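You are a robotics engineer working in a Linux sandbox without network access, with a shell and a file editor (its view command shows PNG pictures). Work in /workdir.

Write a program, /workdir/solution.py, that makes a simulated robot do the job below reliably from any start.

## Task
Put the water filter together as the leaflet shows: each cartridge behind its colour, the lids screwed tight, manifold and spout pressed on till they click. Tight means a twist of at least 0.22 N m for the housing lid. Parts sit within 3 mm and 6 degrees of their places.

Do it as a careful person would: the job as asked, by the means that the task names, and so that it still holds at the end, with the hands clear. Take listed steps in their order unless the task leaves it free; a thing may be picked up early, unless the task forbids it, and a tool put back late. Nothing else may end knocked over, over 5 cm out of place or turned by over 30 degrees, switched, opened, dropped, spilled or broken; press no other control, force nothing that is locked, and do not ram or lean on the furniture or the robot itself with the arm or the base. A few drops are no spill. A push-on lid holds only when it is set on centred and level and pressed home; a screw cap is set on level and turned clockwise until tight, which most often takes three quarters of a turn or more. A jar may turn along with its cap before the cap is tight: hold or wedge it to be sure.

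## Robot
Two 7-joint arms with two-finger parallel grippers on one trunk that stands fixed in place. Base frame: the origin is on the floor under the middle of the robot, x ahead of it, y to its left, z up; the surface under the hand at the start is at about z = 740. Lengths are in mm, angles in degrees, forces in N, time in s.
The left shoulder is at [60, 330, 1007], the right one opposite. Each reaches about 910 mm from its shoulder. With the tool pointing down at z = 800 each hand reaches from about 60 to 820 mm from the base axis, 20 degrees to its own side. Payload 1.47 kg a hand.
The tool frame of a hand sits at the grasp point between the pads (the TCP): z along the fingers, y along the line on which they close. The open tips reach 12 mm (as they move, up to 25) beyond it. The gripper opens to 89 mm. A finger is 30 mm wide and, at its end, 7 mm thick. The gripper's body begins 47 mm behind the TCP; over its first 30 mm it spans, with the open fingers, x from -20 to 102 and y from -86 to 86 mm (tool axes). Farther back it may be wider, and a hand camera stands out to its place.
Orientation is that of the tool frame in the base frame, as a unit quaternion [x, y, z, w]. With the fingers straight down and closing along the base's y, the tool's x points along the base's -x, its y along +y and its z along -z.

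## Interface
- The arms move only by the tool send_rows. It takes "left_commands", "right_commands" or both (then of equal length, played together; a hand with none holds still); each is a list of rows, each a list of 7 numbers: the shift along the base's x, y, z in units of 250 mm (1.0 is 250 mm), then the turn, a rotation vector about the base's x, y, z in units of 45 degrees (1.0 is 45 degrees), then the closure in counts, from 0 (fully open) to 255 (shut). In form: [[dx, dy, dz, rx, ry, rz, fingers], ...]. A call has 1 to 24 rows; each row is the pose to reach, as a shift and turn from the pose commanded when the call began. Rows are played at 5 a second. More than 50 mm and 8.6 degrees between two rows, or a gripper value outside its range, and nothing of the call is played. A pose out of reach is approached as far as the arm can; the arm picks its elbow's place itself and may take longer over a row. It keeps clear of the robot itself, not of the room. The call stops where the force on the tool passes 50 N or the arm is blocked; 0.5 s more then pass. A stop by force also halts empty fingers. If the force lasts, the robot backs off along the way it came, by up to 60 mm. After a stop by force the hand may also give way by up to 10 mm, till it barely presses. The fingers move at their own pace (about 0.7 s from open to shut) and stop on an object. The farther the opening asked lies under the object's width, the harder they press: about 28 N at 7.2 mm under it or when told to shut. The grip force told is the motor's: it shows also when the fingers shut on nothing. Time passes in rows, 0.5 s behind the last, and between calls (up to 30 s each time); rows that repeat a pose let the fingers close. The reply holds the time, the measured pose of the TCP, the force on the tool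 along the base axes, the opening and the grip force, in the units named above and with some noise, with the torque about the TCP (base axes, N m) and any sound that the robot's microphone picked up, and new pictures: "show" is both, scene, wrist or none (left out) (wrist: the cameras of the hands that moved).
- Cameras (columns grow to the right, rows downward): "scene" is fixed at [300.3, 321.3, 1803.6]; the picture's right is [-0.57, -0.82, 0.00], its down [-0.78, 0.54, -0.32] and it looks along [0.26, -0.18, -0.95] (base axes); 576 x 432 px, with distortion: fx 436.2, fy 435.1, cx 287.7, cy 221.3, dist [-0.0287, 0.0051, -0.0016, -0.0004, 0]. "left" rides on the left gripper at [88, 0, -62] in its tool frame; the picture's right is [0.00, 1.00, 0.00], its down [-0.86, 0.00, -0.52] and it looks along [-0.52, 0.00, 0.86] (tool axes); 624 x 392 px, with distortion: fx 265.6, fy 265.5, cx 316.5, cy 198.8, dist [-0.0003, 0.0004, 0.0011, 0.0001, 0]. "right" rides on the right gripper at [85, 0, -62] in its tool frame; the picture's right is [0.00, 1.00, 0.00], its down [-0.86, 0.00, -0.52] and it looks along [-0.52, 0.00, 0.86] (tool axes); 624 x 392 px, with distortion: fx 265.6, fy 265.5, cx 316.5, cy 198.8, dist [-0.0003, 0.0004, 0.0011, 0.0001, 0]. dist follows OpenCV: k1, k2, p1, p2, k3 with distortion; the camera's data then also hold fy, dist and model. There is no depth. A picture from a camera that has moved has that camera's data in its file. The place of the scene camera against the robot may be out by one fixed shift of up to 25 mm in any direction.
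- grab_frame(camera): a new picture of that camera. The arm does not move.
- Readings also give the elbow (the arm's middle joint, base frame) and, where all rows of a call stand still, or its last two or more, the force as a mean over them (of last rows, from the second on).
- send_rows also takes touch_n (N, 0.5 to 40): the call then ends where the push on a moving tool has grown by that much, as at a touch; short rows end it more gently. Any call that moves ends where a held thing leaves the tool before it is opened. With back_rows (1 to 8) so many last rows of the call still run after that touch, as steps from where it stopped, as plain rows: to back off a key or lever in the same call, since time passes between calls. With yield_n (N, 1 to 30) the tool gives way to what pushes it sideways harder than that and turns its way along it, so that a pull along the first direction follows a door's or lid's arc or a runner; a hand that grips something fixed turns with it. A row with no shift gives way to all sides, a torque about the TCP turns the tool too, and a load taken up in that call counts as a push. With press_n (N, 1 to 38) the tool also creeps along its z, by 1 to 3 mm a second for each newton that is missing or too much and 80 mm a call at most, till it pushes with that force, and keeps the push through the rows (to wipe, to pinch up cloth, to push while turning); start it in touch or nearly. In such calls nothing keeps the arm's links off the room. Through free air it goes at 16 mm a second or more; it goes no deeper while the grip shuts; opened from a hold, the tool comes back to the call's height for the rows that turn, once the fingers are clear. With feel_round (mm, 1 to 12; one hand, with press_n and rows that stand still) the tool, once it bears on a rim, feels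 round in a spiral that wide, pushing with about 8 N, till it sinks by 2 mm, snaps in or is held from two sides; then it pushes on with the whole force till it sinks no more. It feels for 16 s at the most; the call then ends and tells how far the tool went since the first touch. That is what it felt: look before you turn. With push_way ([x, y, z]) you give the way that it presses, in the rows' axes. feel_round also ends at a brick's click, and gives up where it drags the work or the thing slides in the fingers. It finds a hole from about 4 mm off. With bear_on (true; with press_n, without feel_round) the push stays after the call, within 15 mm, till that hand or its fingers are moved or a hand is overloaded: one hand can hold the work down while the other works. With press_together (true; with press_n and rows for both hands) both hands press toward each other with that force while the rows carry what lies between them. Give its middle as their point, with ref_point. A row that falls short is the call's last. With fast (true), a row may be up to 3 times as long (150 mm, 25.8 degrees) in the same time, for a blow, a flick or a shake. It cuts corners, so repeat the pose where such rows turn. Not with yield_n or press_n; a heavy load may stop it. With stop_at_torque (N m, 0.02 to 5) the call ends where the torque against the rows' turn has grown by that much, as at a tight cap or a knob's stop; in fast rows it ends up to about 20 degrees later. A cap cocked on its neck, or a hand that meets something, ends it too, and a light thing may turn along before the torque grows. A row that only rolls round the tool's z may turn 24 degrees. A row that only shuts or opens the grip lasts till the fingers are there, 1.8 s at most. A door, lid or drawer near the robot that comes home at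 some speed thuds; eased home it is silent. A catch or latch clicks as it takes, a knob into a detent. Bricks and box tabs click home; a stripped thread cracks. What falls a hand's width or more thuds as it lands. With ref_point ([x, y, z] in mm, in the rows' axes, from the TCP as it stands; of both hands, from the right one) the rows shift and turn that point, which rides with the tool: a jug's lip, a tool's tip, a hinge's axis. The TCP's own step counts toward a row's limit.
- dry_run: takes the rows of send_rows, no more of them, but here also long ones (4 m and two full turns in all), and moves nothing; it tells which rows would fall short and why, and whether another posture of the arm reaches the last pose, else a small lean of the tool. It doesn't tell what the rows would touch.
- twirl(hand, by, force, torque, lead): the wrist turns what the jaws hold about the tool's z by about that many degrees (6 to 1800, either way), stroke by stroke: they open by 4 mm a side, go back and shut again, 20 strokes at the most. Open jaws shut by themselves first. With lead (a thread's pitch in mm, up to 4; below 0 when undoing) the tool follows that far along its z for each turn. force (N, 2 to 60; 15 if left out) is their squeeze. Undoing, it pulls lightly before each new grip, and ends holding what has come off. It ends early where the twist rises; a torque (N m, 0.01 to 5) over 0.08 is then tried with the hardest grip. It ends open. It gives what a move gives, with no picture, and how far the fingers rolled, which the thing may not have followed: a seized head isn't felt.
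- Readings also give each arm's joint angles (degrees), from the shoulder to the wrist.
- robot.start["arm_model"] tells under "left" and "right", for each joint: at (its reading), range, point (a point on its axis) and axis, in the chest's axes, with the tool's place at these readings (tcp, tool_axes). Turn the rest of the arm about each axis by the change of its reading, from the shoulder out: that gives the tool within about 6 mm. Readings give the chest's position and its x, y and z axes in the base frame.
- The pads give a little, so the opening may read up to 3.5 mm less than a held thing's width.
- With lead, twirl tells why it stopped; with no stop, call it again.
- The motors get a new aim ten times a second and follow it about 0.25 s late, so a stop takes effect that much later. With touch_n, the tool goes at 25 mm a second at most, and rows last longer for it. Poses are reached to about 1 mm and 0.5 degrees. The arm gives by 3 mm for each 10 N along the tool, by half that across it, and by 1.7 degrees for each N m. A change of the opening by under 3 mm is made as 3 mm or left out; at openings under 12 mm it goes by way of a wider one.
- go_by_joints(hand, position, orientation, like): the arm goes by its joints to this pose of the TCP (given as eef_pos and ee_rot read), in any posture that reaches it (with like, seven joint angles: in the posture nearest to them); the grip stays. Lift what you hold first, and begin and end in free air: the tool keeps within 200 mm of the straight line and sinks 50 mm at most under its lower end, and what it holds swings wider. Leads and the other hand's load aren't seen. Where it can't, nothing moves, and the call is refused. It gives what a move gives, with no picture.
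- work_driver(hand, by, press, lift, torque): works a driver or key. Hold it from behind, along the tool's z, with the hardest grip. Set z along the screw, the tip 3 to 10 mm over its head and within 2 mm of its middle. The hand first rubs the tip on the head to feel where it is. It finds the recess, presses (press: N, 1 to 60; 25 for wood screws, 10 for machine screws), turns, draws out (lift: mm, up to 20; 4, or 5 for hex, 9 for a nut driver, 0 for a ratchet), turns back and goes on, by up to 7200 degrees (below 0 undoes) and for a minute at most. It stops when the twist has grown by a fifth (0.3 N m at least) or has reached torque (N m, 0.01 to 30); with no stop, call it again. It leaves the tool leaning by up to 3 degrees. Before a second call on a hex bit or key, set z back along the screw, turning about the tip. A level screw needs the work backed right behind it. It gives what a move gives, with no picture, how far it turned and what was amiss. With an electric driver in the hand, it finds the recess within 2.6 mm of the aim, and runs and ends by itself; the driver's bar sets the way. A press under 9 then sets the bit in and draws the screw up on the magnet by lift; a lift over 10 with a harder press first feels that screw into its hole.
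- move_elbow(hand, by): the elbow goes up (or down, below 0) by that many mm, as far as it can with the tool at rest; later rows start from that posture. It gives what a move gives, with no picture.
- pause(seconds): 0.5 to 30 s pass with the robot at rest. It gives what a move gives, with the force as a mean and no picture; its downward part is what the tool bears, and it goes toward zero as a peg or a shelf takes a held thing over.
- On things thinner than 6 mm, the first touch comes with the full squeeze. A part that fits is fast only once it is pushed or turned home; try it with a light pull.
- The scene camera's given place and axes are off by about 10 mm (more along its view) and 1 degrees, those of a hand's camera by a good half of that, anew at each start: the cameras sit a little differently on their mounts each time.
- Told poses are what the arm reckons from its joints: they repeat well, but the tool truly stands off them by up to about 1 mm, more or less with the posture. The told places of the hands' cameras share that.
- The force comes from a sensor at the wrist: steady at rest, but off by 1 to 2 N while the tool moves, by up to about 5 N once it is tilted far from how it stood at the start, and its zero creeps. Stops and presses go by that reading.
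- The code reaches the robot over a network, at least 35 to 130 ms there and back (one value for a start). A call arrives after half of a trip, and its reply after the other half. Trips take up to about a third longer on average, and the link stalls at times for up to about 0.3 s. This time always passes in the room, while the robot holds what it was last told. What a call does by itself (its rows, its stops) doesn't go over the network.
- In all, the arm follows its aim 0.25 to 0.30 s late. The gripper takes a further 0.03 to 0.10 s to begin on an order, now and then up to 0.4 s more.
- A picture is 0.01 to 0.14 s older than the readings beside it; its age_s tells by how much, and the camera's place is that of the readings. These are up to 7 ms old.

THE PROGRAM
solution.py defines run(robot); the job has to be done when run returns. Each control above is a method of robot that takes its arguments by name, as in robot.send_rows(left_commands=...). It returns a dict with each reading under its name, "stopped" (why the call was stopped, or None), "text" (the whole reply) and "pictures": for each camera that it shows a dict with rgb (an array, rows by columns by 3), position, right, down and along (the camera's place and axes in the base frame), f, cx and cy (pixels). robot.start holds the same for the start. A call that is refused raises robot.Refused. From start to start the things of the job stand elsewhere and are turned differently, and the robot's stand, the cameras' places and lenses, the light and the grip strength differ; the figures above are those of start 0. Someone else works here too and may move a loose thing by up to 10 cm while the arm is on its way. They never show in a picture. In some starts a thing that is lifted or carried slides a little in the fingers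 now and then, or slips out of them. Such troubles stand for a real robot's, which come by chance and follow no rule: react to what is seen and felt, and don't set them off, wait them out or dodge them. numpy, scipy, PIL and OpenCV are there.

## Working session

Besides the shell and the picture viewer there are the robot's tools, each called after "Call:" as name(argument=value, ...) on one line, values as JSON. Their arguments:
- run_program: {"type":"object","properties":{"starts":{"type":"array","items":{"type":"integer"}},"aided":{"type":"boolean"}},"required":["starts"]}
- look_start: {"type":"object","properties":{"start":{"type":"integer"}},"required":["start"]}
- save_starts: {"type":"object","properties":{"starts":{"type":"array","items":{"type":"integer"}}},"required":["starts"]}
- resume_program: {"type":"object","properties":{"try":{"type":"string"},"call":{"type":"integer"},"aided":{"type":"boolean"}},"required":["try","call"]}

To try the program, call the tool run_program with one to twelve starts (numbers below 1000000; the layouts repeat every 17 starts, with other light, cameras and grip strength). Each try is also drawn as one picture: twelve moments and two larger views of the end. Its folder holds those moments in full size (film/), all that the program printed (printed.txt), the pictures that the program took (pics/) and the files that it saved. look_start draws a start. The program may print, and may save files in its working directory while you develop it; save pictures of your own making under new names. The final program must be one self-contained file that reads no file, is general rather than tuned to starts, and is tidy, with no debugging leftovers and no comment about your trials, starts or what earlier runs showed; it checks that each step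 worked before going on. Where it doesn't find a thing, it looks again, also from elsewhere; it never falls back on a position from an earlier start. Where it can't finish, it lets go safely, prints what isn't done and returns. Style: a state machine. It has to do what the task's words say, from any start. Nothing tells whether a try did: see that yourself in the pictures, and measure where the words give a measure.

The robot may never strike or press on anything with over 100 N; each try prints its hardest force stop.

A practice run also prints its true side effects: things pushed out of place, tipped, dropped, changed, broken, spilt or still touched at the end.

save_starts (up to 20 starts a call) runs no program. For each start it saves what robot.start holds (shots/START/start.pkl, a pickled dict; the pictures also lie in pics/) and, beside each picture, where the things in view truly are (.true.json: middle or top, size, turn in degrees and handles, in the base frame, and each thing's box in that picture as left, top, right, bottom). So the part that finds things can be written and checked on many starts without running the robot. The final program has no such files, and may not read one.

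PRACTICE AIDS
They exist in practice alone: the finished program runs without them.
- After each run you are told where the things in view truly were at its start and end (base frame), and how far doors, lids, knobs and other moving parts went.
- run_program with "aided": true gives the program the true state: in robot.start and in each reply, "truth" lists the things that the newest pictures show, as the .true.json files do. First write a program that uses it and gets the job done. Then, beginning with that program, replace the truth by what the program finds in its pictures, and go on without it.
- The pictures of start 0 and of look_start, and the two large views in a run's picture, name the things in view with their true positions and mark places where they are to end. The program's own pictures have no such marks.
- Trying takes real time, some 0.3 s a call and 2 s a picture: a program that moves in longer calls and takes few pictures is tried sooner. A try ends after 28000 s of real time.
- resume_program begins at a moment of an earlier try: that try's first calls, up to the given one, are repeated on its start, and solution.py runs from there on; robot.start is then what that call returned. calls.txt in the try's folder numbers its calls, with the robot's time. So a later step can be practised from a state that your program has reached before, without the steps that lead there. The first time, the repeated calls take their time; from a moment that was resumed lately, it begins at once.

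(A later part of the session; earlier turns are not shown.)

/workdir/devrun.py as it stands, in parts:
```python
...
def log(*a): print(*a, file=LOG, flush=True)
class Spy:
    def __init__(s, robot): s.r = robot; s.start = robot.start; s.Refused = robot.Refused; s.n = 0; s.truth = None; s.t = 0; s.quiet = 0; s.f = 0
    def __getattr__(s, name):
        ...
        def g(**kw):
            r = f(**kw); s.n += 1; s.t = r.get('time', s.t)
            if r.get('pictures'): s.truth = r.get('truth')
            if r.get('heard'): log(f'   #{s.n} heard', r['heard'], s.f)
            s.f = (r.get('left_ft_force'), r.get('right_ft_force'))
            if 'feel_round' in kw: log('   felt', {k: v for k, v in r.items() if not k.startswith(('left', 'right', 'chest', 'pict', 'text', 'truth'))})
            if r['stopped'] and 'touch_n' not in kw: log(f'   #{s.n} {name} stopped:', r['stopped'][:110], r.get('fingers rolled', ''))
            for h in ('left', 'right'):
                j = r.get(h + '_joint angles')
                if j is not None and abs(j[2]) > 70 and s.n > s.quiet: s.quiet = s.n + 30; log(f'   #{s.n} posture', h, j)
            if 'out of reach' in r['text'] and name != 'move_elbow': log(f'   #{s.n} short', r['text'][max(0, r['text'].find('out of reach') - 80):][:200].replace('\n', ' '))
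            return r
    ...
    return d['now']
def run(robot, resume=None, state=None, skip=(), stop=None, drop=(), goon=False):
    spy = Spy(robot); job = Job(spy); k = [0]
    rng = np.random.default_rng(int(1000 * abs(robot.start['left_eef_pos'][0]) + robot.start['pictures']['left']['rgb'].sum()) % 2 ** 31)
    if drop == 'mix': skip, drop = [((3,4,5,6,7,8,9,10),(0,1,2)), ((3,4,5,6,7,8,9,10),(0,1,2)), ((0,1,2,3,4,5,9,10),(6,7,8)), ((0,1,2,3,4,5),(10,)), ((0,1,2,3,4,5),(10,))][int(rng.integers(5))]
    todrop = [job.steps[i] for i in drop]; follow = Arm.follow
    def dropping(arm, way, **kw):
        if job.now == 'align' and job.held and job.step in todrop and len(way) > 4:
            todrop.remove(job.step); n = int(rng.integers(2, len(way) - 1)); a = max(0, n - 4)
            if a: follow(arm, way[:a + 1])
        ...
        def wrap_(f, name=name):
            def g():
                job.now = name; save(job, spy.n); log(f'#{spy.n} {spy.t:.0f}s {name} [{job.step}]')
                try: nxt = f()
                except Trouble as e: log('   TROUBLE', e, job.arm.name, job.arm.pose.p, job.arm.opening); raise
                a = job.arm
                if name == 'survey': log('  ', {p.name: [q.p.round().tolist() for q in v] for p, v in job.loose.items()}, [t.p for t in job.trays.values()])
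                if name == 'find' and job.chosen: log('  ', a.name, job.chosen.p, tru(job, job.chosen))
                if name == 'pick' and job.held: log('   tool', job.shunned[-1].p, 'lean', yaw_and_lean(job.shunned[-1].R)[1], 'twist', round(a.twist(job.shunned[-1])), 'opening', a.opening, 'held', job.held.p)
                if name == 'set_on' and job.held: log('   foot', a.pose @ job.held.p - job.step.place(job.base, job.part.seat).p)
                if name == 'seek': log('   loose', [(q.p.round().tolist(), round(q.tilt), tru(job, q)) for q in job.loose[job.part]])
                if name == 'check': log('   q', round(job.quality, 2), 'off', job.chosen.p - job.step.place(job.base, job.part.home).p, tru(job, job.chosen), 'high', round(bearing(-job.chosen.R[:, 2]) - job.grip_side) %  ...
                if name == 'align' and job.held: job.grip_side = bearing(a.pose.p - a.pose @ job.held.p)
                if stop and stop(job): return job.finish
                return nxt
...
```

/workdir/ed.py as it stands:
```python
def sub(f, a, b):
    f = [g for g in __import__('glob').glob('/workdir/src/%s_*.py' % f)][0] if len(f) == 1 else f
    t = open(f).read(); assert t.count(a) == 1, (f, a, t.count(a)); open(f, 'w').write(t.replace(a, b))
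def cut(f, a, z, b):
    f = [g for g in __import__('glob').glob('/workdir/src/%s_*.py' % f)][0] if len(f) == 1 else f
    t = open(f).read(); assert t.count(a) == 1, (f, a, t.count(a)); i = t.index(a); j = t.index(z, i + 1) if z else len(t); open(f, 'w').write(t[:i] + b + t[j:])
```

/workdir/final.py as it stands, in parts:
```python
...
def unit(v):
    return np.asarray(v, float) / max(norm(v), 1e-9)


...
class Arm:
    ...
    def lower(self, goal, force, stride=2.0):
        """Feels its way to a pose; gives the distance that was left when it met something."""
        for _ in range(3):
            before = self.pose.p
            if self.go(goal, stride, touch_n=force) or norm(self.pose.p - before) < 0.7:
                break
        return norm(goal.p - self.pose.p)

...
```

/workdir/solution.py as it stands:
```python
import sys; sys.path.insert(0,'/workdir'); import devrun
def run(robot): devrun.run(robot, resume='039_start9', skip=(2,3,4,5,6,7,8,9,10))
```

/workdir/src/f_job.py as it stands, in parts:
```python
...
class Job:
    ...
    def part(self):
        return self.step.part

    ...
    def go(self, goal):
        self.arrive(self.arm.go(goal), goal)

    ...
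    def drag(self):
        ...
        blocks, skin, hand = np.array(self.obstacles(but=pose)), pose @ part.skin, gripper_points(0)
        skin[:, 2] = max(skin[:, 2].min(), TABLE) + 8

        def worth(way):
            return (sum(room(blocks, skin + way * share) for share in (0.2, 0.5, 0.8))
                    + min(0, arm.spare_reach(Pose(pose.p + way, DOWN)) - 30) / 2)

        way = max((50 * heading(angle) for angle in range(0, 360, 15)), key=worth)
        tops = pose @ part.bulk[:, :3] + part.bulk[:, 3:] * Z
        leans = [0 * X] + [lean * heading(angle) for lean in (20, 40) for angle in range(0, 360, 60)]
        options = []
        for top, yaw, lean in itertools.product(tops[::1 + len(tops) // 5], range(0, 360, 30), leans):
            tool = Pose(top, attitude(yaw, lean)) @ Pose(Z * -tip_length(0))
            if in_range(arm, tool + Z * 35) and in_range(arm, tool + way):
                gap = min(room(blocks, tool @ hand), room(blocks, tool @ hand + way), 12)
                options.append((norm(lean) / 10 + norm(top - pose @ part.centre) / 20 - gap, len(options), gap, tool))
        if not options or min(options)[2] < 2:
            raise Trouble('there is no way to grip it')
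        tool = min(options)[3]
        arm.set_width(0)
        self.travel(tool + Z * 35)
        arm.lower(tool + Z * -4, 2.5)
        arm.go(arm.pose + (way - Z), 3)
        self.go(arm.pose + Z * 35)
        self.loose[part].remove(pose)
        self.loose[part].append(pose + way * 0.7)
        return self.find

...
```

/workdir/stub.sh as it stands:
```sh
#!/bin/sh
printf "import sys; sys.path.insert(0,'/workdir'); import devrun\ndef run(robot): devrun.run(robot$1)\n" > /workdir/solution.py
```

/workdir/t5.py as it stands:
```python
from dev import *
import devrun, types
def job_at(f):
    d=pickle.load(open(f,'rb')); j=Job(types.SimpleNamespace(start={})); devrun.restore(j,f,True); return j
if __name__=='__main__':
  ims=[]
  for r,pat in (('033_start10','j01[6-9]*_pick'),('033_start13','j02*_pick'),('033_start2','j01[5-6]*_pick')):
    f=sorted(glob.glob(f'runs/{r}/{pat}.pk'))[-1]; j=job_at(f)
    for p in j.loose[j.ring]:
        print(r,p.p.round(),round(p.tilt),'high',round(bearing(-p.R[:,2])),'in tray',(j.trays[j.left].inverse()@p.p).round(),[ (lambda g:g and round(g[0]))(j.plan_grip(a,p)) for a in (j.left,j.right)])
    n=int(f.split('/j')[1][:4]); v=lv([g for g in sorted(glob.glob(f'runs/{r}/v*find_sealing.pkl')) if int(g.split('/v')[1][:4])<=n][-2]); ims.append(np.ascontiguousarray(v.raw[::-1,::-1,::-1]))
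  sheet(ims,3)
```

```bash
cd /workdir && sed -n 128,145p runs/041_start9/calls.txt | cut -c1-400; cat t13.py; cat src/e_plan.py
```

```text
128 275.1 s send_rows
129 279.0 s send_rows
130 279.8 s send_rows
131 283.6 s send_rows
132 284.4 s send_rows
133 290.9 s send_rows
134 296.2 s send_rows
135 298.4 s send_rows
136 302.6 s send_rows
137 303.8 s send_rows
138 307.9 s send_rows
139 308.7 s send_rows
140 312.8 s send_rows
141 313.7 s send_rows
142 316.8 s send_rows
143 317.6 s send_rows
144 322.3 s send_rows
145 323.1 s send_rows
from dev import *
import t5
for c in ['039_start15/j0176','039_start9/j0132','039_start13/j0214','039_start4/j0205','039_start5/j0225','038_start10/j0074','038_start3/j0187']:
  j=t5.job_at(f'runs/{c}_pick.pk'); p=j.chosen
  if '038_start3/' in c: j.step=j.steps[9]
  j.loose[j.part]=[p]; T=[]
  j.travel=T.append; j.go=lambda g:0; a=j.arm; a.set_width=lambda w:0; a.lower=lambda *x:0; a.go=lambda *x:0
  t=time.time()
  try: j.drag(); print(c,j.part.name,(j.base.inverse()@p@j.part.centre).round(),(j.base.R.T@p.R[:,2]).round(1),'way',(j.base.R.T@(j.loose[j.part][0].p-p.p)/.7).round(),yaw_and_lean(T[0].R),(p.inverse()@T[0].p).round(),round(time.time()-t,1))
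  except Trouble as e: print(c,e)
from src.d_parts import *  # dev


# ---------------------------------------------------------------------------------------------
# Keeping clear
# ---------------------------------------------------------------------------------------------
# An obstacle is an upright block with rounded corners: x, y, yaw, half length, half width, radius, top.

def block(pose, x, y, half_length, half_width, top, radius=0.0):
    return [*(pose @ [x, y, 0])[:2], bearing(pose.R[:, 0]), half_length, half_width, radius, top]


def tray_blocks(tray, rails):
    blocks = [block(tray, 0, 0, 133, 133, TRAY_FLOOR)]
    for side in (133, -133):
        blocks += [block(tray, side, 0, 2, 135, TRAY_RIM), block(tray, 0, side, 135, 2, TRAY_RIM)]
    if rails:
        blocks += [block(tray, 0, y, 114, 2.5, TRAY_FLOOR + 8) for y in (-35, -75)]
    return blocks


def base_blocks(base):
    return ([block(base, 0, -2, 146, 56, TABLE + 34), block(base, RISER_X, AXIS_Y, 0, 0, TABLE + 157, 7)]
            + [block(base, x, AXIS_Y, 0, 0, TABLE + NECK_TOP, 30) for x in SLOTS])


def leaflet_blocks(leaflet):
    return [block(leaflet, 0, 96 + 0.36 * (top - 30), 270, 100, TABLE + top) for top in range(30, 271, 30)]


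def part_blocks(part, pose):
    return [[x, y, 0, 0, 0, radius, z + 1.15 * radius]
            for (x, y, z), radius in zip(pose @ part.bulk[:, :3], part.bulk[:, 3])]


def room(blocks, points):
    """How far the points stay beside all blocks that reach up to them."""
    points = points[points[:, 2] < max(block[6] for block in blocks)]
    if not len(points):
        return 50.0
    if points[:, 2].min() < TABLE - 0.3:
        return 0.0
    high = np.array(blocks)[:, 6] > points[:, 2:] + 0.3
    return float(np.where(high, side_gaps(blocks, points), 50.0).min())


@functools.lru_cache
def gripper_points(opening):
    """Points all over the gripper, in the tool frame."""
    points = []
    for k, piece in enumerate(gripper_pieces(opening)):
        for a, b in itertools.combinations(piece, 2):
            points.append(np.linspace(a, b, 2 + int(norm(a - b) / (4 if k in (0, 3) else 12 if k < 9 else 30))))
    return np.unique(np.vstack(points).round(1), axis=0)


def in_range(arm, tool):
    return arm.spare_reach(tool) >= 0 and TWISTS[0] - 0.5 <= arm.twist(tool) <= TWISTS[1]
```

View /workdir/runs/041_start9/film.png

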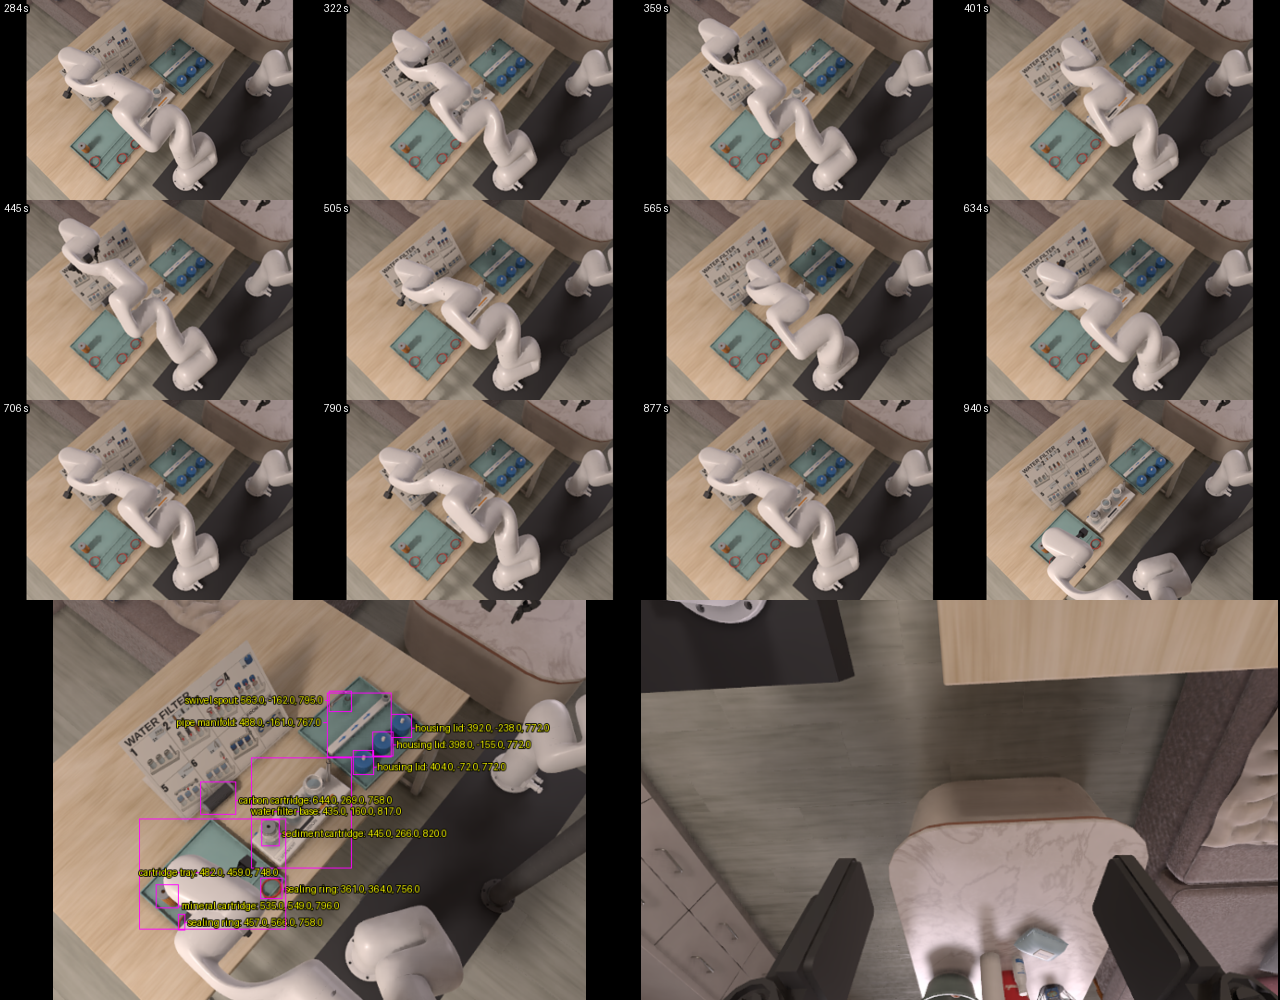

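```bash
cd /workdir && python - <<'E'
from ed import *
sub('devrun.py', "            if 'feel_round' in kw:", "            if s.verbose and name == 'send_rows':\n                h = 'left' if 'left_commands' in kw else 'right'; log('      ', s.n, r[h + '_eef_pos'], r[h + '_ft_force'], r[h + '_opening'], (r['stopped'] or '')[:50])\n            if 'feel_round' in kw:")
sub('devrun.py', "s.quiet = 0;", "s.quiet = 0; s.verbose = False;")
sub('devrun.py', "job.now = name; save", "job.now = name; spy.verbose = name == 'drag'; save")
sub('devrun.py', "stop=None, drop", "stop=None, most=0, drop")
sub('devrun.py', "                if stop and stop(job)", "                if most and spy.n > most: return job.finish\n                if stop and stop(job)")
E
./stub.sh ", resume='039_start9', skip=(2,3,4,5,6,7,8,9,10), most=5"; python t13.py; grep -n "bulk" src/d_parts.py; grep -n "def gripper_pieces" -A32 src/*.py
```

```text
039_start15/j0176 black cartridge [-163.  178.   18.] [1.  0.1 0. ] way [ 45. -23.   0.] (90.0, array([-10. , -17.3,   0. ])) [-76.  -8.  36.] 2.8
039_start9/j0132 black cartridge [-113.  207.   18.] [-1.   0.1 -0. ] way [ 26. -43.   0.] (90.0, array([-10. , -17.3,   0. ])) [-76.   6.  63.] 4.6
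039_start13/j0214 orange cartridge [-54. 232.  19.] [ 1.  -0.1  0. ] way [-15. -48.   0.] (29.999999999999996, array([-10. , -17.3,   0. ])) [-76.  -7.  37.] 1.2
039_start4/j0205 lid [338.  22.  35.] [-0.9  0.3 -0. ] way [ -7. -50.   0.] (59.99999999999999, array([ 0., -0.,  0.])) [-87.  -4.  25.] 1.7
039_start5/j0225 lid [254. -28.  31.] [ 0.6 -0.1 -0.8] way [ -2. -50.   0.] (0.0, array([ 0., -0.,  0.])) [-51.  -1. -44.] 1.6
038_start10/j0074 white cartridge [-183.  -11.   31.] [ 0.1 -1.   0.1] way [-44. -23.   0.] (59.99999999999999, array([ 0., -0.,  0.])) [-76.   2.  51.] 5.4
038_start3/j0187 manifold [ 84. -44.  51.] [ 0. -0.  1.] way [  4. -50.   0.] (180.0, array([ 0., -0.,  0.])) [-46.   2.  89.] 5.9
181:    bulk: balls (x, y, z, radius) that fill it. width: its width in the fingers, which come at it
198:        return (self.bulk[:, None, :3] + self.bulk[:, None, 3:] * ways).reshape(-1, 3)
202:        return self.bulk[:, :3].mean(0)
258:    bulk = np.array([(0, 0, z, 18.5) for z in (18.5, 40, 60, 81.5)])
322:    bulk = np.c_[wall, np.full(len(wall), 2.5)]
384:    bulk = np.array([(0, 0, 26, 28)])
415:    bulk = np.array([(x, 0, 16, 14) for x in range(-115, 116, 23)] + [(115, 0, 31, 11)])
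456:    bulk = np.vstack([np.c_[tube[::2, :3], np.full(len(tube[::2]), 5.5)], [(0, 0, 9, 9), (0, 0, 35, 10)]])
src/b_vision.py:8:def gripper_pieces(opening):
src/b_vision.py-9-    """The gripper and the wrist as convex pieces in the tool frame: fingers and their links first."""
src/b_vision.py-10-    half, tip = opening / 2, tip_length(opening)
src/b_vision.py-11-    elbow = np.interp(opening, [0, 44, 88], [50, 71, 87]), -np.interp(opening, [0, 44, 88], [40, 48, 70])
src/b_vision.py-12-    pieces = []
src/b_vision.py-13-    for side in (1, -1):
src/b_vision.py-14-        flip = np.array([1, side, 1])
src/b_vision.py-15-        pieces.append(flip * box_corners([-15, half, tip - 10], [15, half + 7, tip]))
src/b_vision.py-16-        pieces.append(flip * box_corners([-15, half, tip - 42], [15, half + 14, tip - 10]))
src/b_vision.py-17-        pieces.append(flip * np.array([(x, *corner) for x in (-12, 12) for corner in
src/b_vision.py-18-                                       ((half + 15, tip - 40), elbow, (50, elbow[1] - 25), (half - 2, -47),
src/b_vision.py-19-                                        (half, tip - 40))]))
src/b_vision.py-20-    pieces.append(box_corners([-30, -54, -160], [32, 54, -47]))
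src/b_vision.py-21-    pieces.append(box_corners([74, -14, -100], [112, 14, -62]))
src/b_vision.py-22-    pieces.append(box_corners([-58, -18, -120], [-30, 18, -80]))
src/b_vision.py-23-    pieces.append(box_corners([-50, -50, -330], [50, 50, -160]))
src/b_vision.py-24-    return pieces
src/b_vision.py-25-
src/b_vision.py-26-
src/b_vision.py-27-# ---------------------------------------------------------------------------------------------
src/b_vision.py-28-# Pictures
src/b_vision.py-29-# ---------------------------------------------------------------------------------------------
src/b_vision.py-30-
src/b_vision.py-31-def ramp(x, low, high):
src/b_vision.py-32-    return np.clip((x - low) / (high - low), 0, 1)
src/b_vision.py-33-
src/b_vision.py-34-
src/b_vision.py-35-class View:
src/b_vision.py-36-    """A hand camera's picture, with the tool's pose when it was taken."""
src/b_vision.py-37-
src/b_vision.py-38-    def __init__(self, picture, arm):
src/b_vision.py-39-        self.arm, self.opening = arm, arm.opening
src/b_vision.py-40-        axes = np.array([picture['right'], picture['down'], picture['along']], float).T
```

Call:
resume_program(try="039_start9", call=132, aided=true)

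```text
start 9: the program ran to its end; ended at 312 s after 8 calls; force stops 0; side effects: none; picture: runs/042_start9/film.png
truly, at the start (base frame, mm): water filter base middle [435.0, 160.0, 817.0], turned -90.0 degrees; sediment cartridge middle [523.0, 465.0, 796.0], turned 18.0 degrees; sealing ring middle [457.0, 566.0, 758.0], turned 89.0 degrees; carbon cartridge middle [543.0, 377.0, 796.0], turned -89.0 degrees; sealing ring middle [363.0, 465.0, 755.0], turned 149.0 degrees; mineral cartridge middle [535.0, 549.0, 796.0], turned -72.0 degrees; sealing ring middle [361.0, 364.0, 756.0], turned 141.0 degrees; housing lid middle [404.0, -72.0, 772.0], turned -94.0 degrees; housing lid middle [398.0, -155.0, 772.0], turned -94.0 degrees; housing lid middle [392.0, -238.0, 772.0], turned -94.0 degrees; pipe manifold middle [488.0, -161.0, 767.0], turned -94.0 degrees; swivel spout middle [563.0, -162.0, 795.0], turned 176.0 degrees; cartridge tray middle [482.0, 459.0, 748.0], turned -89.0 degrees; filter lid tray middle [473.0, -160.0, 758.0], turned -94.0 degrees; water filter leaflet middle [748.0, 163.0, 873.0], turned -94.0 degrees
truly, at the end (base frame, mm): water filter base middle [435.0, 160.0, 817.0], turned -90.0 degrees; sediment cartridge middle [445.0, 266.0, 820.0], turned -103.0 degrees; sealing ring middle [457.0, 566.0, 758.0], turned 89.0 degrees; carbon cartridge middle [643.0, 270.0, 758.0], turned 176.0 degrees; mineral cartridge middle [535.0, 549.0, 796.0], turned -72.0 degrees; sealing ring middle [361.0, 364.0, 756.0], turned 141.0 degrees; housing lid middle [404.0, -72.0, 772.0], turned -94.0 degrees; housing lid middle [398.0, -155.0, 772.0], turned -94.0 degrees; housing lid middle [392.0, -238.0, 772.0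], turned -94.0 degrees; pipe manifold middle [488.0, -161.0, 767.0], turned -94.0 degrees; swivel spout middle [563.0, -162.0, 795.0], turned 176.0 degrees; cartridge tray middle [482.0, 459.0, 748.0], turned -89.0 degrees
```

```bash
cd /workdir && cat runs/042_start9/log.txt | cut -c1-200 | head -40
```

```text
resume /workdir/runs/039_start9/j0132_pick.pk 0.34142135623723324
#0 0s pick [black cartridge on housing 2]
#0 0s drag [black cartridge on housing 2]
       1 [650.3, 340.0, 1006.9] [0.0, 0.0, -0.1] 0.0 
       2 [640.2, 291.0, 970.0] [0.4, 0.4, 0.2] 0.0 
       3 [639.3, 284.3, 833.9] [0.3, 0.7, 0.7] 0.0 
       4 [639.1, 285.3, 802.4] [0.7, 0.5, 0.7] 0.0 stopped in row 19 (left hand): the force on the to
       5 [638.6, 285.4, 802.4] [0.5, 0.7, 0.8] 0.0 stopped in row 3 (left hand): the force on the too
       6 [594.6, 260.3, 801.0] [0.5, 0.7, 0.2] 0.0 
       7 [594.8, 260.6, 836.4] [0.2, 0.8, 0.1] 0.0 
#7 308s finish [black cartridge on housing 2]
   > Not done: black cartridge on housing 2
```

```bash
cd /workdir && python - <<'E'
from ed import *
sub('src/f_job.py', "        arm.go(arm.pose + (way - Z), 3)\n", "        arm.go(arm.pose + way, 3, press_n=4, push_way=[0, 0, -1])\n")
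sub('src/f_job.py', "        arm.lower(tool + Z * -4, 2.5)\n", "        arm.lower(tool + Z * -8, 2.5)\n")
sub('src/f_job.py', "tops = pose @ part.bulk[:, :3] + part.bulk[:, 3:] * Z\n", "tops = pose @ part.bulk[:, :3] + part.bulk[:, 3:] * unit(Z - 0.5 * unit(way))\n")
sub('src/f_job.py', "self.loose[part].append(pose + way * 0.7)", "self.loose[part].append(pose + way / 2)")
E
./stub.sh ", resume='039_start9', skip=(2,3,4,5,6,7,8,9,10), most=110"
```

```text
(no output)
```

Call:
resume_program(try="039_start9", call=132, aided=true)

```text
start 9: the program ran to its end; ended at 426 s after 56 calls; force stops 0; side effects: none; picture: runs/043_start9/film.png
truly, at the start (base frame, mm): water filter base middle [435.0, 160.0, 817.0], turned -90.0 degrees; sediment cartridge middle [523.0, 465.0, 796.0], turned 18.0 degrees; sealing ring middle [457.0, 566.0, 758.0], turned 89.0 degrees; carbon cartridge middle [543.0, 377.0, 796.0], turned -89.0 degrees; sealing ring middle [363.0, 465.0, 755.0], turned 149.0 degrees; mineral cartridge middle [535.0, 549.0, 796.0], turned -72.0 degrees; sealing ring middle [361.0, 364.0, 756.0], turned 141.0 degrees; housing lid middle [404.0, -72.0, 772.0], turned -94.0 degrees; housing lid middle [398.0, -155.0, 772.0], turned -94.0 degrees; housing lid middle [392.0, -238.0, 772.0], turned -94.0 degrees; pipe manifold middle [488.0, -161.0, 767.0], turned -94.0 degrees; swivel spout middle [563.0, -162.0, 795.0], turned 176.0 degrees; cartridge tray middle [482.0, 459.0, 748.0], turned -89.0 degrees; filter lid tray middle [473.0, -160.0, 758.0], turned -94.0 degrees; water filter leaflet middle [748.0, 163.0, 873.0], turned -94.0 degrees
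truly, at the end (base frame, mm): water filter base middle [435.0, 160.0, 817.0], turned -90.0 degrees; sediment cartridge middle [445.0, 266.0, 820.0], turned -103.0 degrees; sealing ring middle [457.0, 566.0, 758.0], turned 89.0 degrees; carbon cartridge middle [444.0, 181.0, 820.0], turned 167.0 degrees; mineral cartridge middle [535.0, 549.0, 796.0], turned -72.0 degrees; sealing ring middle [361.0, 364.0, 756.0], turned 141.0 degrees; housing lid middle [404.0, -72.0, 772.0], turned -94.0 degrees; housing lid middle [398.0, -155.0, 772.0], turned -94.0 degrees; housing lid middle [392.0, -238.0, 772.0], turned -94.0 degrees; pipe manifold middle [488.0, -161.0, 767.0], turned -94.0 degrees; swivel spout middle [563.0, -162.0, 795.0], turned 176.0 degrees; cartridge tray middle [482.0, 459.0, 748.0], turned -89.0 degrees
```

```bash
cd /workdir && cat runs/043_start9/log.txt | cut -c1-200 | head -70
```

```text
resume /workdir/runs/039_start9/j0132_pick.pk 0.34142135623723324
#0 0s pick [black cartridge on housing 2]
#0 0s drag [black cartridge on housing 2]
       1 [650.3, 339.9, 1006.9] [-0.1, 0.0, -0.1] 0.0 
       2 [639.8, 280.6, 967.7] [0.0, 0.8, 0.7] 0.0 
       3 [638.8, 271.8, 827.9] [0.4, 1.1, 0.8] 0.0 
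       4 [638.4, 272.6, 801.5] [0.4, 1.3, 0.9] 0.0 stopped in row 16 (left hand): the force on the to
       5 [638.5, 272.6, 801.3] [0.4, 1.2, 0.9] 0.0 stopped in row 3 (left hand): the force on the too
       6 [595.7, 248.2, 796.6] [1.1, 1.6, 3.6] 0.0 
       7 [594.9, 248.3, 829.7] [0.2, 1.2, 0.7] 0.0 
#7 308s find [black cartridge on housing 2]
   #8 posture left [99.5, 15.4, -108.6, 103.9, 14.8, 81.3, -132.1]
   TROUBLE it is not where it was seen left [628.2 327.9 946.9] 88.8
   > black cartridge on housing 2: it is not where it was seen
#17 333s recover [black cartridge on housing 2]
#19 341s find [black cartridge on housing 2]
   left [578.1 201.7 758. ] err [0.4 0.3 0.3] tilt 89.6/90
#28 365s pick [black cartridge on housing 2]
   tool [589.4 295.5 770.4] lean [-39.7   5.1   0. ] twist 86 opening 36.4 held [64.2  0.  69.4]
#37 391s align [black cartridge on housing 2]
   hold [64.2  0.  69.4] d [0. 0. 0.] [0. 0. 0.] before err [-0.4  0.6  0.2] tilt 49.8/50 after err [-0.4  0.6  0.2] tilt 49.8/50 0.83
#46 407s set_on [black cartridge on housing 2]
   #48 posture left [-37.3, -44.6, 74.9, 166.9, -22.0, -5.6, -99.8]
   foot [ 0.3 -0.3  0.7]
#51 417s check [black cartridge on housing 2]
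   q 0.99 off [-0.3  0.8 -0.1] err [ 0.2  0.7 -0.1] tilt 0.3/0 high 0
#55 423s finish [black cartridge on housing 2]
   > The water filter is put together.
```

```bash
cd /workdir && ./stub.sh ", resume='039_start15', skip=(3,4,5,6,7,8,9,10), most=110"; grep -n "^#17[0-9]\|^#16" runs/039_start15/log.txt | cut -c1-120
```

```text
51:#165 350s find [black cartridge on housing 2]
53:#176 389s pick [black cartridge on housing 2]
56:#176 389s recover [black cartridge on housing 2]
57:#178 395s find [black cartridge on housing 2]
```

Call:
resume_program(try="039_start15", call=176, aided=true)

```text
start 15: the program ran to its end; ended at 651 s after 119 calls; force stops 0; side effects: none; picture: runs/044_start15/film.png
truly, at the start (base frame, mm): water filter base middle [561.0, 197.0, 817.0], turned -93.0 degrees; sediment cartridge middle [627.0, 541.0, 796.0], turned -81.0 degrees; sealing ring middle [513.0, 658.0, 753.0], turned 134.0 degrees; carbon cartridge middle [629.0, 443.0, 796.0], turned 92.0 degrees; sealing ring middle [499.0, 500.0, 755.0], turned 13.0 degrees; mineral cartridge middle [645.0, 593.0, 796.0], turned -90.0 degrees; sealing ring middle [432.0, 353.0, 742.0], turned 158.0 degrees; housing lid middle [536.0, -13.0, 772.0], turned 121.0 degrees; housing lid middle [510.0, -110.0, 772.0], turned -90.0 degrees; housing lid middle [534.0, -198.0, 772.0], turned 127.0 degrees; pipe manifold middle [600.0, -110.0, 767.0], turned -90.0 degrees; swivel spout middle [675.0, -106.0, 795.0], turned -180.0 degrees; cartridge tray middle [585.0, 510.0, 748.0], turned -90.0 degrees; filter lid tray middle [585.0, -110.0, 758.0], turned -90.0 degrees
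truly, at the end (base frame, mm): water filter base middle [561.0, 197.0, 817.0], turned -93.0 degrees; sediment cartridge middle [576.0, 300.0, 820.0], turned 114.0 degrees; sealing ring middle [513.0, 658.0, 753.0], turned 134.0 degrees; carbon cartridge middle [649.0, 443.0, 796.0], turned -150.0 degrees; sealing ring middle [499.0, 500.0, 755.0], turned 13.0 degrees; mineral cartridge middle [645.0, 593.0, 796.0], turned -90.0 degrees; sealing ring middle [432.0, 353.0, 742.0], turned 158.0 degrees; housing lid middle [536.0, -13.0, 772.0], turned 121.0 degrees; housing lid middle [510.0, -110.0, 772.0], turned -90.0 degrees; housing lid middle [534.0, -198.0, 772.0], turned 127.0 degrees; pipe manifold middle [600.0, -110.0, 767.0], turned -90.0 degrees; swivel spout middle [675.0, -106.0, 795.0], turned -180.0 degrees; cartridge tray middle [585.0, 510.0, 748.0], turned -90.0 degrees
```

```bash
cd /workdir && cat runs/044_start15/log.txt | cut -c1-170 | head -50; ./stub.sh ", resume='039_start4', skip=(0,1,2,3,4,5,9,10), most=110"
```

```text
resume /workdir/runs/039_start15/j0176_pick.pk 0.5398345637669366
#0 0s pick [black cartridge on housing 2]
#0 0s drag [black cartridge on housing 2]
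       1 [692.9, 391.8, 890.9] [-0.1, -0.2, 0.2] 0.0 
       2 [725.3, 367.7, 958.5] [-0.3, -0.5, 0.3] 0.0 
       3 [747.2, 351.3, 831.4] [-0.5, -0.8, 0.2] 0.0 
       4 [747.0, 351.7, 802.8] [-0.5, -0.5, 1.2] 0.0 stopped in row 18 (left hand): the force on the to
       5 [747.2, 351.8, 802.7] [-0.4, -0.8, 0.6] 0.0 stopped in row 3 (left hand): the force on the too
       6 [721.4, 307.6, 800.1] [-0.4, -0.5, 0.6] 0.0 
       7 [721.4, 308.2, 834.3] [-0.6, -0.7, 0.3] 0.0 
#7 414s find [black cartridge on housing 2]
   left [736.9 357.5 757.5] err [-0.1  0.5 -0.1] tilt 89.6/90
#15 432s pick [black cartridge on housing 2]
#15 432s drag [black cartridge on housing 2]
       16 [737.1, 398.4, 976.7] [-0.2, -0.6, 0.4] 0.0 
       17 [736.2, 322.1, 964.0] [-0.3, -1.2, 0.5] 0.0 
       18 [736.0, 297.6, 833.4] [-0.4, -0.8, 0.2] 0.0 
       19 [736.4, 296.9, 803.9] [-0.5, -1.1, 0.8] 0.0 stopped in row 18 (left hand): the force on the to
       20 [736.7, 297.3, 803.9] [-0.3, -1.1, 1.4] 0.0 stopped in row 2 (left hand): the force on the too
       21 [693.2, 272.8, 791.6] [0.0, -1.1, 0.5] 0.0 
       22 [692.9, 272.5, 826.3] [-1.2, -0.9, 0.5] 0.0 
#22 461s find [black cartridge on housing 2]
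   left [725.9 344.1 758. ] err [0.3 0.1 0.5] tilt 89.3/90
#30 478s pick [black cartridge on housing 2]
#30 478s drag [black cartridge on housing 2]
       31 [715.5, 365.2, 916.8] [-0.1, -0.8, 0.0] 0.0 
       32 [725.6, 332.8, 972.6] [-0.4, -0.9, 0.2] 0.0 
       33 [734.2, 309.0, 833.8] [-0.6, -0.9, 0.4] 0.0 
       34 [733.0, 307.8, 800.3] [-0.2, -1.1, 0.6] 0.0 stopped in row 20 (left hand): the force on the to
       35 [733.2, 307.6, 800.3] [-0.6, -1.2, 0.5] 0.0 stopped in row 3 (left hand): the force on the too
       36 [691.2, 284.5, 800.7] [-0.6, 0.9, 4.4] 0.0 
       37 [689.1, 282.7, 832.3] [-0.7, -0.6, -0.2] 0.0 
#37 511s find [black cartridge on housing 2]
   left [698.  320.9 758.3] err [ 0.5 -0.1  0.5] tilt 89.8/90
#45 527s pick [black cartridge on housing 2]
   tool [699.3 226.9 771.2] lean [40.   0.4 -0. ] twist 100 opening 36.4 held [-63.2   0.   70.7]
#56 555s align [black cartridge on housing 2]
   hold [-70.2  -0.4  57.7] d [ -7.   -0.4 -13.1] [-0.  -8.7 -0. ] before err [ 0.4 -0.   0.2] tilt 0.4/1 after err [5.9 4.3 2.8] tilt 8.8/1 0.56
   hold [-70.2  -0.4  57.7] d [0. 0. 0.] [0. 0. 0.] before err [ 2.1 -0.1  6.6] tilt 57.8/51 after err [ 2.1 -0.1  6.6] tilt 57.8/51 0.75
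#67 572s set_on [black cartridge on housing 2]
   foot [ 0.3  0.2 68.4]
#69 575s lift_off [black cartridge on housing 2]
#70 577s align [black cartridge on housing 2]
   hold [-70.2  -0.4  57.7] d [0. 0. 0.] [0. 0. 0.] before err [2.1 0.  5.6] tilt 57.7/54 after err [2.1 0.  5.6] tilt 57.7/54 0.75
#79 588s set_on [black cartridge on housing 2]
   foot [ 0.  -0.2 68.3]
#81 591s lift_off [black cartridge on housing 2]
#82 592s align [black cartridge on housing 2]
   hold [-69.5  -0.4  59.3] d [ 0.7 -0.   1.6] [0. 0. 0.] before err [ 1.5 -0.5  6.4] tilt 57.6/54 after err [ 0.8 -0.6  4.8] tilt 57.6/54 0.66
#91 605s set_on [black cartridge on housing 2]
```

Call:
resume_program(try="039_start4", call=205, aided=true)

```text
start 4: the program crashed; ended at 547 s after 0 calls; force stops 0; side effects: none; picture: runs/045_start4/film.png
truly, at the start (base frame, mm): water filter base middle [574.0, 50.0, 817.0], turned -97.0 degrees; sediment cartridge middle [629.0, 342.0, 796.0], turned -115.0 degrees; sealing ring middle [544.0, 525.0, 742.0], turned -15.0 degrees; carbon cartridge middle [642.0, 247.0, 796.0], turned 162.0 degrees; sealing ring middle [429.0, 348.0, 757.0], turned -29.0 degrees; mineral cartridge middle [630.0, 438.0, 796.0], turned -91.0 degrees; sealing ring middle [734.0, 340.0, 742.0], turned 173.0 degrees; housing lid middle [506.0, -179.0, 772.0], turned -91.0 degrees; housing lid middle [504.0, -262.0, 772.0], turned -91.0 degrees; housing lid middle [503.0, -345.0, 772.0], turned -91.0 degrees; pipe manifold middle [594.0, -264.0, 767.0], turned -91.0 degrees; swivel spout middle [669.0, -262.0, 795.0], turned 179.0 degrees; cartridge tray middle [568.0, 357.0, 748.0], turned -91.0 degrees; filter lid tray middle [579.0, -263.0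, 758.0], turned -91.0 degrees
truly, at the end (base frame, mm): water filter base middle [572.0, 50.0, 817.0], turned -98.0 degrees; sediment cartridge middle [629.0, 342.0, 796.0], turned -115.0 degrees; sealing ring middle [544.0, 525.0, 742.0], turned -15.0 degrees; carbon cartridge middle [642.0, 247.0, 796.0], turned 162.0 degrees; sealing ring middle [429.0, 348.0, 757.0], turned -29.0 degrees; mineral cartridge middle [630.0, 438.0, 796.0], turned -91.0 degrees; sealing ring middle [734.0, 340.0, 742.0], turned 173.0 degrees; housing lid middle [584.0, 68.0, 866.0], turned -24.0 degrees; housing lid middle [596.0, 152.0, 866.0], turned -19.0 degrees; housing lid middle [552.0, -288.0, 774.0], turned 153.0 degrees; pipe manifold middle [594.0, -264.0, 767.0], turned -91.0 degrees; swivel spout middle [669.0, -261.0, 795.0], turned 179.0 degrees; filter lid tray middle [579.0, -263.0, 758.0], turned -91.0 degrees; cartridge tray middle [568.0, 357.0, 748.0], turned -91.0 degrees
Traceback (most recent call last):
  File "solution.py", line 2, in run
    def run(robot): devrun.run(robot, resume='039_start4', skip=(0,1,2,3,4,5,9,10), most=110)
                    ~~~~~~~~~~^^^^^^^^^^^^^^^^^^^^^^^^^^^^^^^^^^^^^^^^^^^^^^^^^^^^^^^^^^^^^^^
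  File "/workdir/devrun.py", line 56, in run
    rng = np.random.default_rng(int(1000 * abs(robot.start['left_eef_pos'][0]) + robot.start['pictures']['left']['rgb'].sum()) % 2 ** 31)
                                                                                 ~~~~~~~~~~~~~~~~~~~~~~~^^^^^^^^
KeyError: 'left'
```

```bash
cd /workdir && cat runs/045_start4/log.txt | cut -c1-170 | head -70
```

```text
(no output)
```

```bash
cd /workdir && sed -i "s/ + robot.start\['pictures'\]\['left'\]\['rgb'\].sum())/ + sum(p['rgb'].sum() for p in robot.start.get('pictures', {}).values()))/" devrun.py; ./stub.sh ", resume='039_start4', skip=(0,1,2,3,4,5,9,10), most=150"
```

```text
(no output)
```

Call:
resume_program(try="039_start4", call=205, aided=true)

```text
start 4: the program ran to its end; ended at 733 s after 60 calls; force stops 0; side effects: none; picture: runs/046_start4/film.png
truly, at the start (base frame, mm): water filter base middle [574.0, 50.0, 817.0], turned -97.0 degrees; sediment cartridge middle [629.0, 342.0, 796.0], turned -115.0 degrees; sealing ring middle [544.0, 525.0, 742.0], turned -15.0 degrees; carbon cartridge middle [642.0, 247.0, 796.0], turned 162.0 degrees; sealing ring middle [429.0, 348.0, 757.0], turned -29.0 degrees; mineral cartridge middle [630.0, 438.0, 796.0], turned -91.0 degrees; sealing ring middle [734.0, 340.0, 742.0], turned 173.0 degrees; housing lid middle [506.0, -179.0, 772.0], turned -91.0 degrees; housing lid middle [504.0, -262.0, 772.0], turned -91.0 degrees; housing lid middle [503.0, -345.0, 772.0], turned -91.0 degrees; pipe manifold middle [594.0, -264.0, 767.0], turned -91.0 degrees; swivel spout middle [669.0, -262.0, 795.0], turned 179.0 degrees; cartridge tray middle [568.0, 357.0, 748.0], turned -91.0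 degrees; filter lid tray middle [579.0, -263.0, 758.0], turned -91.0 degrees
truly, at the end (base frame, mm): water filter base middle [572.0, 50.0, 817.0], turned -98.0 degrees; sediment cartridge middle [629.0, 342.0, 796.0], turned -115.0 degrees; sealing ring middle [544.0, 525.0, 742.0], turned -15.0 degrees; carbon cartridge middle [642.0, 247.0, 796.0], turned 162.0 degrees; sealing ring middle [429.0, 348.0, 757.0], turned -29.0 degrees; mineral cartridge middle [630.0, 438.0, 796.0], turned -91.0 degrees; sealing ring middle [734.0, 340.0, 742.0], turned 173.0 degrees; housing lid middle [584.0, 69.0, 866.0], turned -25.0 degrees; housing lid middle [596.0, 153.0, 866.0], turned -20.0 degrees; housing lid middle [572.0, -15.0, 866.0], turned 133.0 degrees; pipe manifold middle [594.0, -264.0, 767.0], turned -91.0 degrees; swivel spout middle [669.0, -261.0, 795.0], turned 179.0 degrees; cartridge tray middle [568.0, 357.0, 748.0], turned -91.0 degrees
```

```bash
cd /workdir && cat runs/046_start4/log.txt | cut -c1-170 | head -90
```

```text
resume /workdir/runs/039_start4/j0205_pick.pk 0.4576491222541531
#0 0s pick [lid on housing 3]
#0 0s drag [lid on housing 3]
       1 [522.0, -351.3, 917.6] [0.4, 0.2, 0.4] 0.0 
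       2 [564.1, -292.2, 857.5] [0.5, 0.1, 0.1] 0.0 
       3 [564.7, -291.9, 824.7] [0.4, 0.2, 0.7] 0.0 stopped in row 20 (right hand): the force on the t
       4 [563.9, -291.8, 824.7] [0.4, 0.2, 0.5] 0.0 stopped in row 3 (right hand): the force on the to
       5 [564.5, -291.7, 824.8] [0.5, 0.1, 0.5] 0.0 stopped in row 3 (right hand): the force on the to
       6 [516.5, -277.0, 828.4] [0.3, 2.6, 4.3] 0.0 
       7 [515.1, -279.0, 861.5] [0.6, 0.2, 0.0] 0.0 
#7 563s find [lid on housing 3]
   right [ 511.7 -299.2  775. ] err [-0.1 -0.8  0.6] tilt 91.0/90
#16 587s pick [lid on housing 3]
   tool [ 523.8 -269.6  784.8] lean [-36.9  15.4   0. ] twist 300 opening 56.1 held [18.8  0.  28.1]
#26 612s align [lid on housing 3]
   hold [16.8 -0.4 28.5] d [-2.  -0.4  0.4] [0. 0. 0.] before err [-1.4  0.3  0.2] tilt 51.6/50 after err [ 0.6 -0.3 -0.2] tilt 51.6/50 0.71
#37 635s set_on [lid on housing 3]
   foot [0.  0.9 0.3]
#40 639s screw [lid on housing 3]
#42 642s check [lid on housing 3]
   q 0.63 off [ 0.3 -0.3  8.4] err [ 0.  -0.   0.9] tilt 0.4/0 high 131
#46 648s regrip [lid on housing 3]
#51 656s screw [lid on housing 3]
   #52 twirl stopped: the twist at the wrist rose to the torque asked for 902.0
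#54 720s check [lid on housing 3]
   q 0.71 off [ 0.5 -0.7  1. ] err [ 0.1 -0.5  1.5] tilt 0.3/0 high 135
#59 729s finish [lid on housing 3]
   > The water filter is put together.
```

```bash
cd /workdir && ./stub.sh ", resume='039_start5', skip=(0,1,2,3,4,5,9,10), most=150"
```

```text
(no output)
```

Call:
resume_program(try="039_start5", call=225, aided=true)

```text
start 5: the program ran to its end; ended at 855 s after 87 calls; force stops 0; side effects: none; picture: runs/047_start5/film.png
truly, at the start (base frame, mm): water filter base middle [557.0, 190.0, 817.0], turned -88.0 degrees; sediment cartridge middle [649.0, 499.0, 796.0], turned -135.0 degrees; sealing ring middle [574.0, 603.0, 753.0], turned 101.0 degrees; carbon cartridge middle [645.0, 427.0, 796.0], turned -90.0 degrees; sealing ring middle [433.0, 354.0, 751.0], turned 50.0 degrees; mineral cartridge middle [645.0, 593.0, 796.0], turned -90.0 degrees; sealing ring middle [519.0, 692.0, 742.0], turned -172.0 degrees; housing lid middle [511.0, -8.0, 772.0], turned -20.0 degrees; housing lid middle [510.0, -110.0, 772.0], turned -90.0 degrees; housing lid middle [495.0, -212.0, 772.0], turned 2.0 degrees; pipe manifold middle [600.0, -110.0, 767.0], turned -90.0 degrees; swivel spout middle [675.0, -106.0, 795.0], turned -180.0 degrees; filter lid tray middle [585.0, -110.0, 758.0], turned -90.0 degrees; cartridge tray middle [585.0, 510.0, 748.0], turned -90.0 degrees
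truly, at the end (base frame, mm): water filter base middle [556.0, 191.0, 817.0], turned -90.0 degrees; sediment cartridge middle [649.0, 499.0, 796.0], turned -135.0 degrees; sealing ring middle [574.0, 603.0, 753.0], turned 101.0 degrees; carbon cartridge middle [645.0, 427.0, 796.0], turned -90.0 degrees; sealing ring middle [433.0, 354.0, 751.0], turned 50.0 degrees; mineral cartridge middle [645.0, 593.0, 796.0], turned -90.0 degrees; sealing ring middle [519.0, 692.0, 742.0], turned -172.0 degrees; housing lid middle [566.0, 296.0, 866.0], turned 64.0 degrees; housing lid middle [565.0, 126.0, 866.0], turned -93.0 degrees; housing lid middle [565.0, 211.0, 866.0], turned -156.0 degrees; pipe manifold middle [600.0, -110.0, 767.0], turned -90.0 degrees; swivel spout middle [675.0, -106.0, 795.0], turned -180.0 degrees; cartridge tray middle [585.0, 510.0, 748.0], turned -90.0 degrees
```

```bash
cd /workdir && cat runs/047_start5/log.txt | cut -c1-170 | head -70; ./stub.sh ", resume='038_start3', skip=(0,1,2,3,4,5,6,7,8,10), most=100"; head -5 runs/038_start3/log.txt | cut -c1-200;  grep -n "^#18[0-9]" -A2 runs/038_start3/log.txt | cut -c1-150
```

```text
resume /workdir/runs/039_start5/j0225_pick.pk 0.2732050807568842
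#0 0s pick [lid on housing 3]
#0 0s drag [lid on housing 3]
       1 [498.8, -114.9, 918.0] [-0.4, 0.2, 0.7] 0.0 
       2 [528.6, -87.8, 883.8] [-0.6, 0.1, 1.0] 0.0 
       3 [553.8, -64.9, 855.2] [-0.6, 0.0, 1.1] 0.0 
       4 [552.6, -64.7, 822.1] [0.0, 0.1, 1.7] 0.0 stopped in row 19 (right hand): the force on the t
       5 [553.3, -64.2, 821.9] [-0.4, -0.1, 1.1] 0.0 stopped in row 3 (right hand): the force on the to
       6 [553.5, -65.1, 822.1] [-0.9, 0.1, 0.5] 0.0 stopped in row 3 (right hand): the force on the to
       7 [503.7, -64.6, 817.2] [-0.3, 0.0, 0.8] 0.0 
       8 [503.4, -65.0, 852.3] [-0.3, -0.8, 0.5] 0.0 
#8 627s find [lid on housing 3]
   right [522.8 -53.1 792.6] err [-0.2 -0.6  0.9] tilt 145.0/147
#16 643s pick [lid on housing 3]
   tool [531.  -71.6 784.7] lean [28.4 14.8 -0. ] twist 91 opening 55.6 held [21.1  0.   4.4]
#27 674s align [lid on housing 3]
#27 674s put_down [lid on housing 3]
#33 686s find [lid on housing 3]
   right [542.4 -32.6 774.8] err [-0.1 -0.6  0.8] tilt 90.0/90
#43 708s pick [lid on housing 3]
   tool [513.2 -50.4 782. ] lean [ 29.4 -47.6   0. ] twist 180 opening 55.6 held [11.8  0.  32. ]
#54 738s align [lid on housing 3]
   hold [11.8  0.  32. ] d [0. 0. 0.] [0. 0. 0.] before err [-0.5  0.6  0.6] tilt 32.7/34 after err [-0.5  0.6  0.6] tilt 32.7/34 0.68
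#62 755s set_on [lid on housing 3]
   foot [-1.  -0.4  0.3]
#65 759s screw [lid on housing 3]
#67 761s check [lid on housing 3]
   q 0.76 off [ 0.5 -0.2  8. ] err [-0.1  0.2  0.5] tilt 0.1/0 high 137
#71 767s regrip [lid on housing 3]
#79 778s screw [lid on housing 3]
   #80 twirl stopped: the twist at the wrist rose to the torque asked for 888.0
#82 842s check [lid on housing 3]
   q 0.65 off [ 0.6 -0.5  0.7] err [ 0.3 -0.1  1.2] tilt 0.6/0 high 146
#86 851s finish [lid on housing 3]
   > The water filter is put together.
#0 0s survey [white cartridge on housing 1]
   {'white cartridge': [[634.0, 479.0, 746.0]], 'black cartridge': [[631.0, 364.0, 746.0]], 'orange cartridge': [[648.0, 542.0, 746.0]], 'sealing ring': [[761.0, 516.0, 743.0], [635.0, 632.0, 744.0], 
#39 82s find [lid on housing 1]
   left [488.4 -89.6 746. ] err [-0.6 -0.6  0.5] tilt 0.0/0
#43 92s pick [lid on housing 1]
63:#187 561s pick [manifold]
64-   TROUBLE there is no way to grip it left [521.3  77.5 987.6] 88.8
65-   > manifold: there is no way to grip it
66:#187 561s recover [manifold]
67:#189 574s find [manifold]
68-   left [521.9  87.  774. ] err [-0.7 -0.9  4. ] tilt 1.9/0
69-#198 596s pick [manifold]
```

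Call:
resume_program(try="038_start3", call=187, aided=true)

```text
start 3: the program ran to its end; ended at 914 s after 115 calls; force stops 0; side effects: none; picture: runs/048_start3/film.png
truly, at the start (base frame, mm): water filter base middle [572.0, 159.0, 817.0], turned -94.0 degrees; sediment cartridge middle [632.0, 481.0, 796.0], turned -70.0 degrees; sealing ring middle [636.0, 635.0, 742.0], turned 162.0 degrees; carbon cartridge middle [628.0, 365.0, 796.0], turned 31.0 degrees; sealing ring middle [763.0, 517.0, 742.0], turned -46.0 degrees; mineral cartridge middle [645.0, 543.0, 796.0], turned -90.0 degrees; sealing ring middle [501.0, 584.0, 758.0], turned -178.0 degrees; housing lid middle [489.0, -89.0, 772.0], turned 84.0 degrees; housing lid middle [507.0, -166.0, 772.0], turned -89.0 degrees; housing lid middle [508.0, -249.0, 772.0], turned -89.0 degrees; pipe manifold middle [597.0, -164.0, 767.0], turned -89.0 degrees; swivel spout middle [672.0, -159.0, 795.0], turned -179.0 degrees; cartridge tray middle [585.0, 460.0, 748.0], turned -90.0 degrees; filter lid tray middle [582.0, -165.0, 758.0], turned -89.0 degrees
truly, at the end (base frame, mm): water filter base middle [570.0, 158.0, 817.0], turned -95.0 degrees; sediment cartridge middle [632.0, 481.0, 796.0], turned -70.0 degrees; sealing ring middle [636.0, 635.0, 742.0], turned 162.0 degrees; carbon cartridge middle [628.0, 365.0, 796.0], turned 31.0 degrees; sealing ring middle [763.0, 517.0, 742.0], turned -46.0 degrees; mineral cartridge middle [645.0, 543.0, 796.0], turned -90.0 degrees; sealing ring middle [501.0, 584.0, 758.0], turned -178.0 degrees; housing lid middle [589.0, 262.0, 866.0], turned -131.0 degrees; housing lid middle [581.0, 177.0, 866.0],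 turned 89.0 degrees; housing lid middle [573.0, 92.0, 866.0], turned 116.0 degrees; pipe manifold middle [446.0, 95.0, 752.0], turned -97.0 degrees; swivel spout middle [672.0, -159.0, 795.0], turned -179.0 degrees; cartridge tray middle [585.0, 460.0, 748.0], turned -90.0 degrees
```

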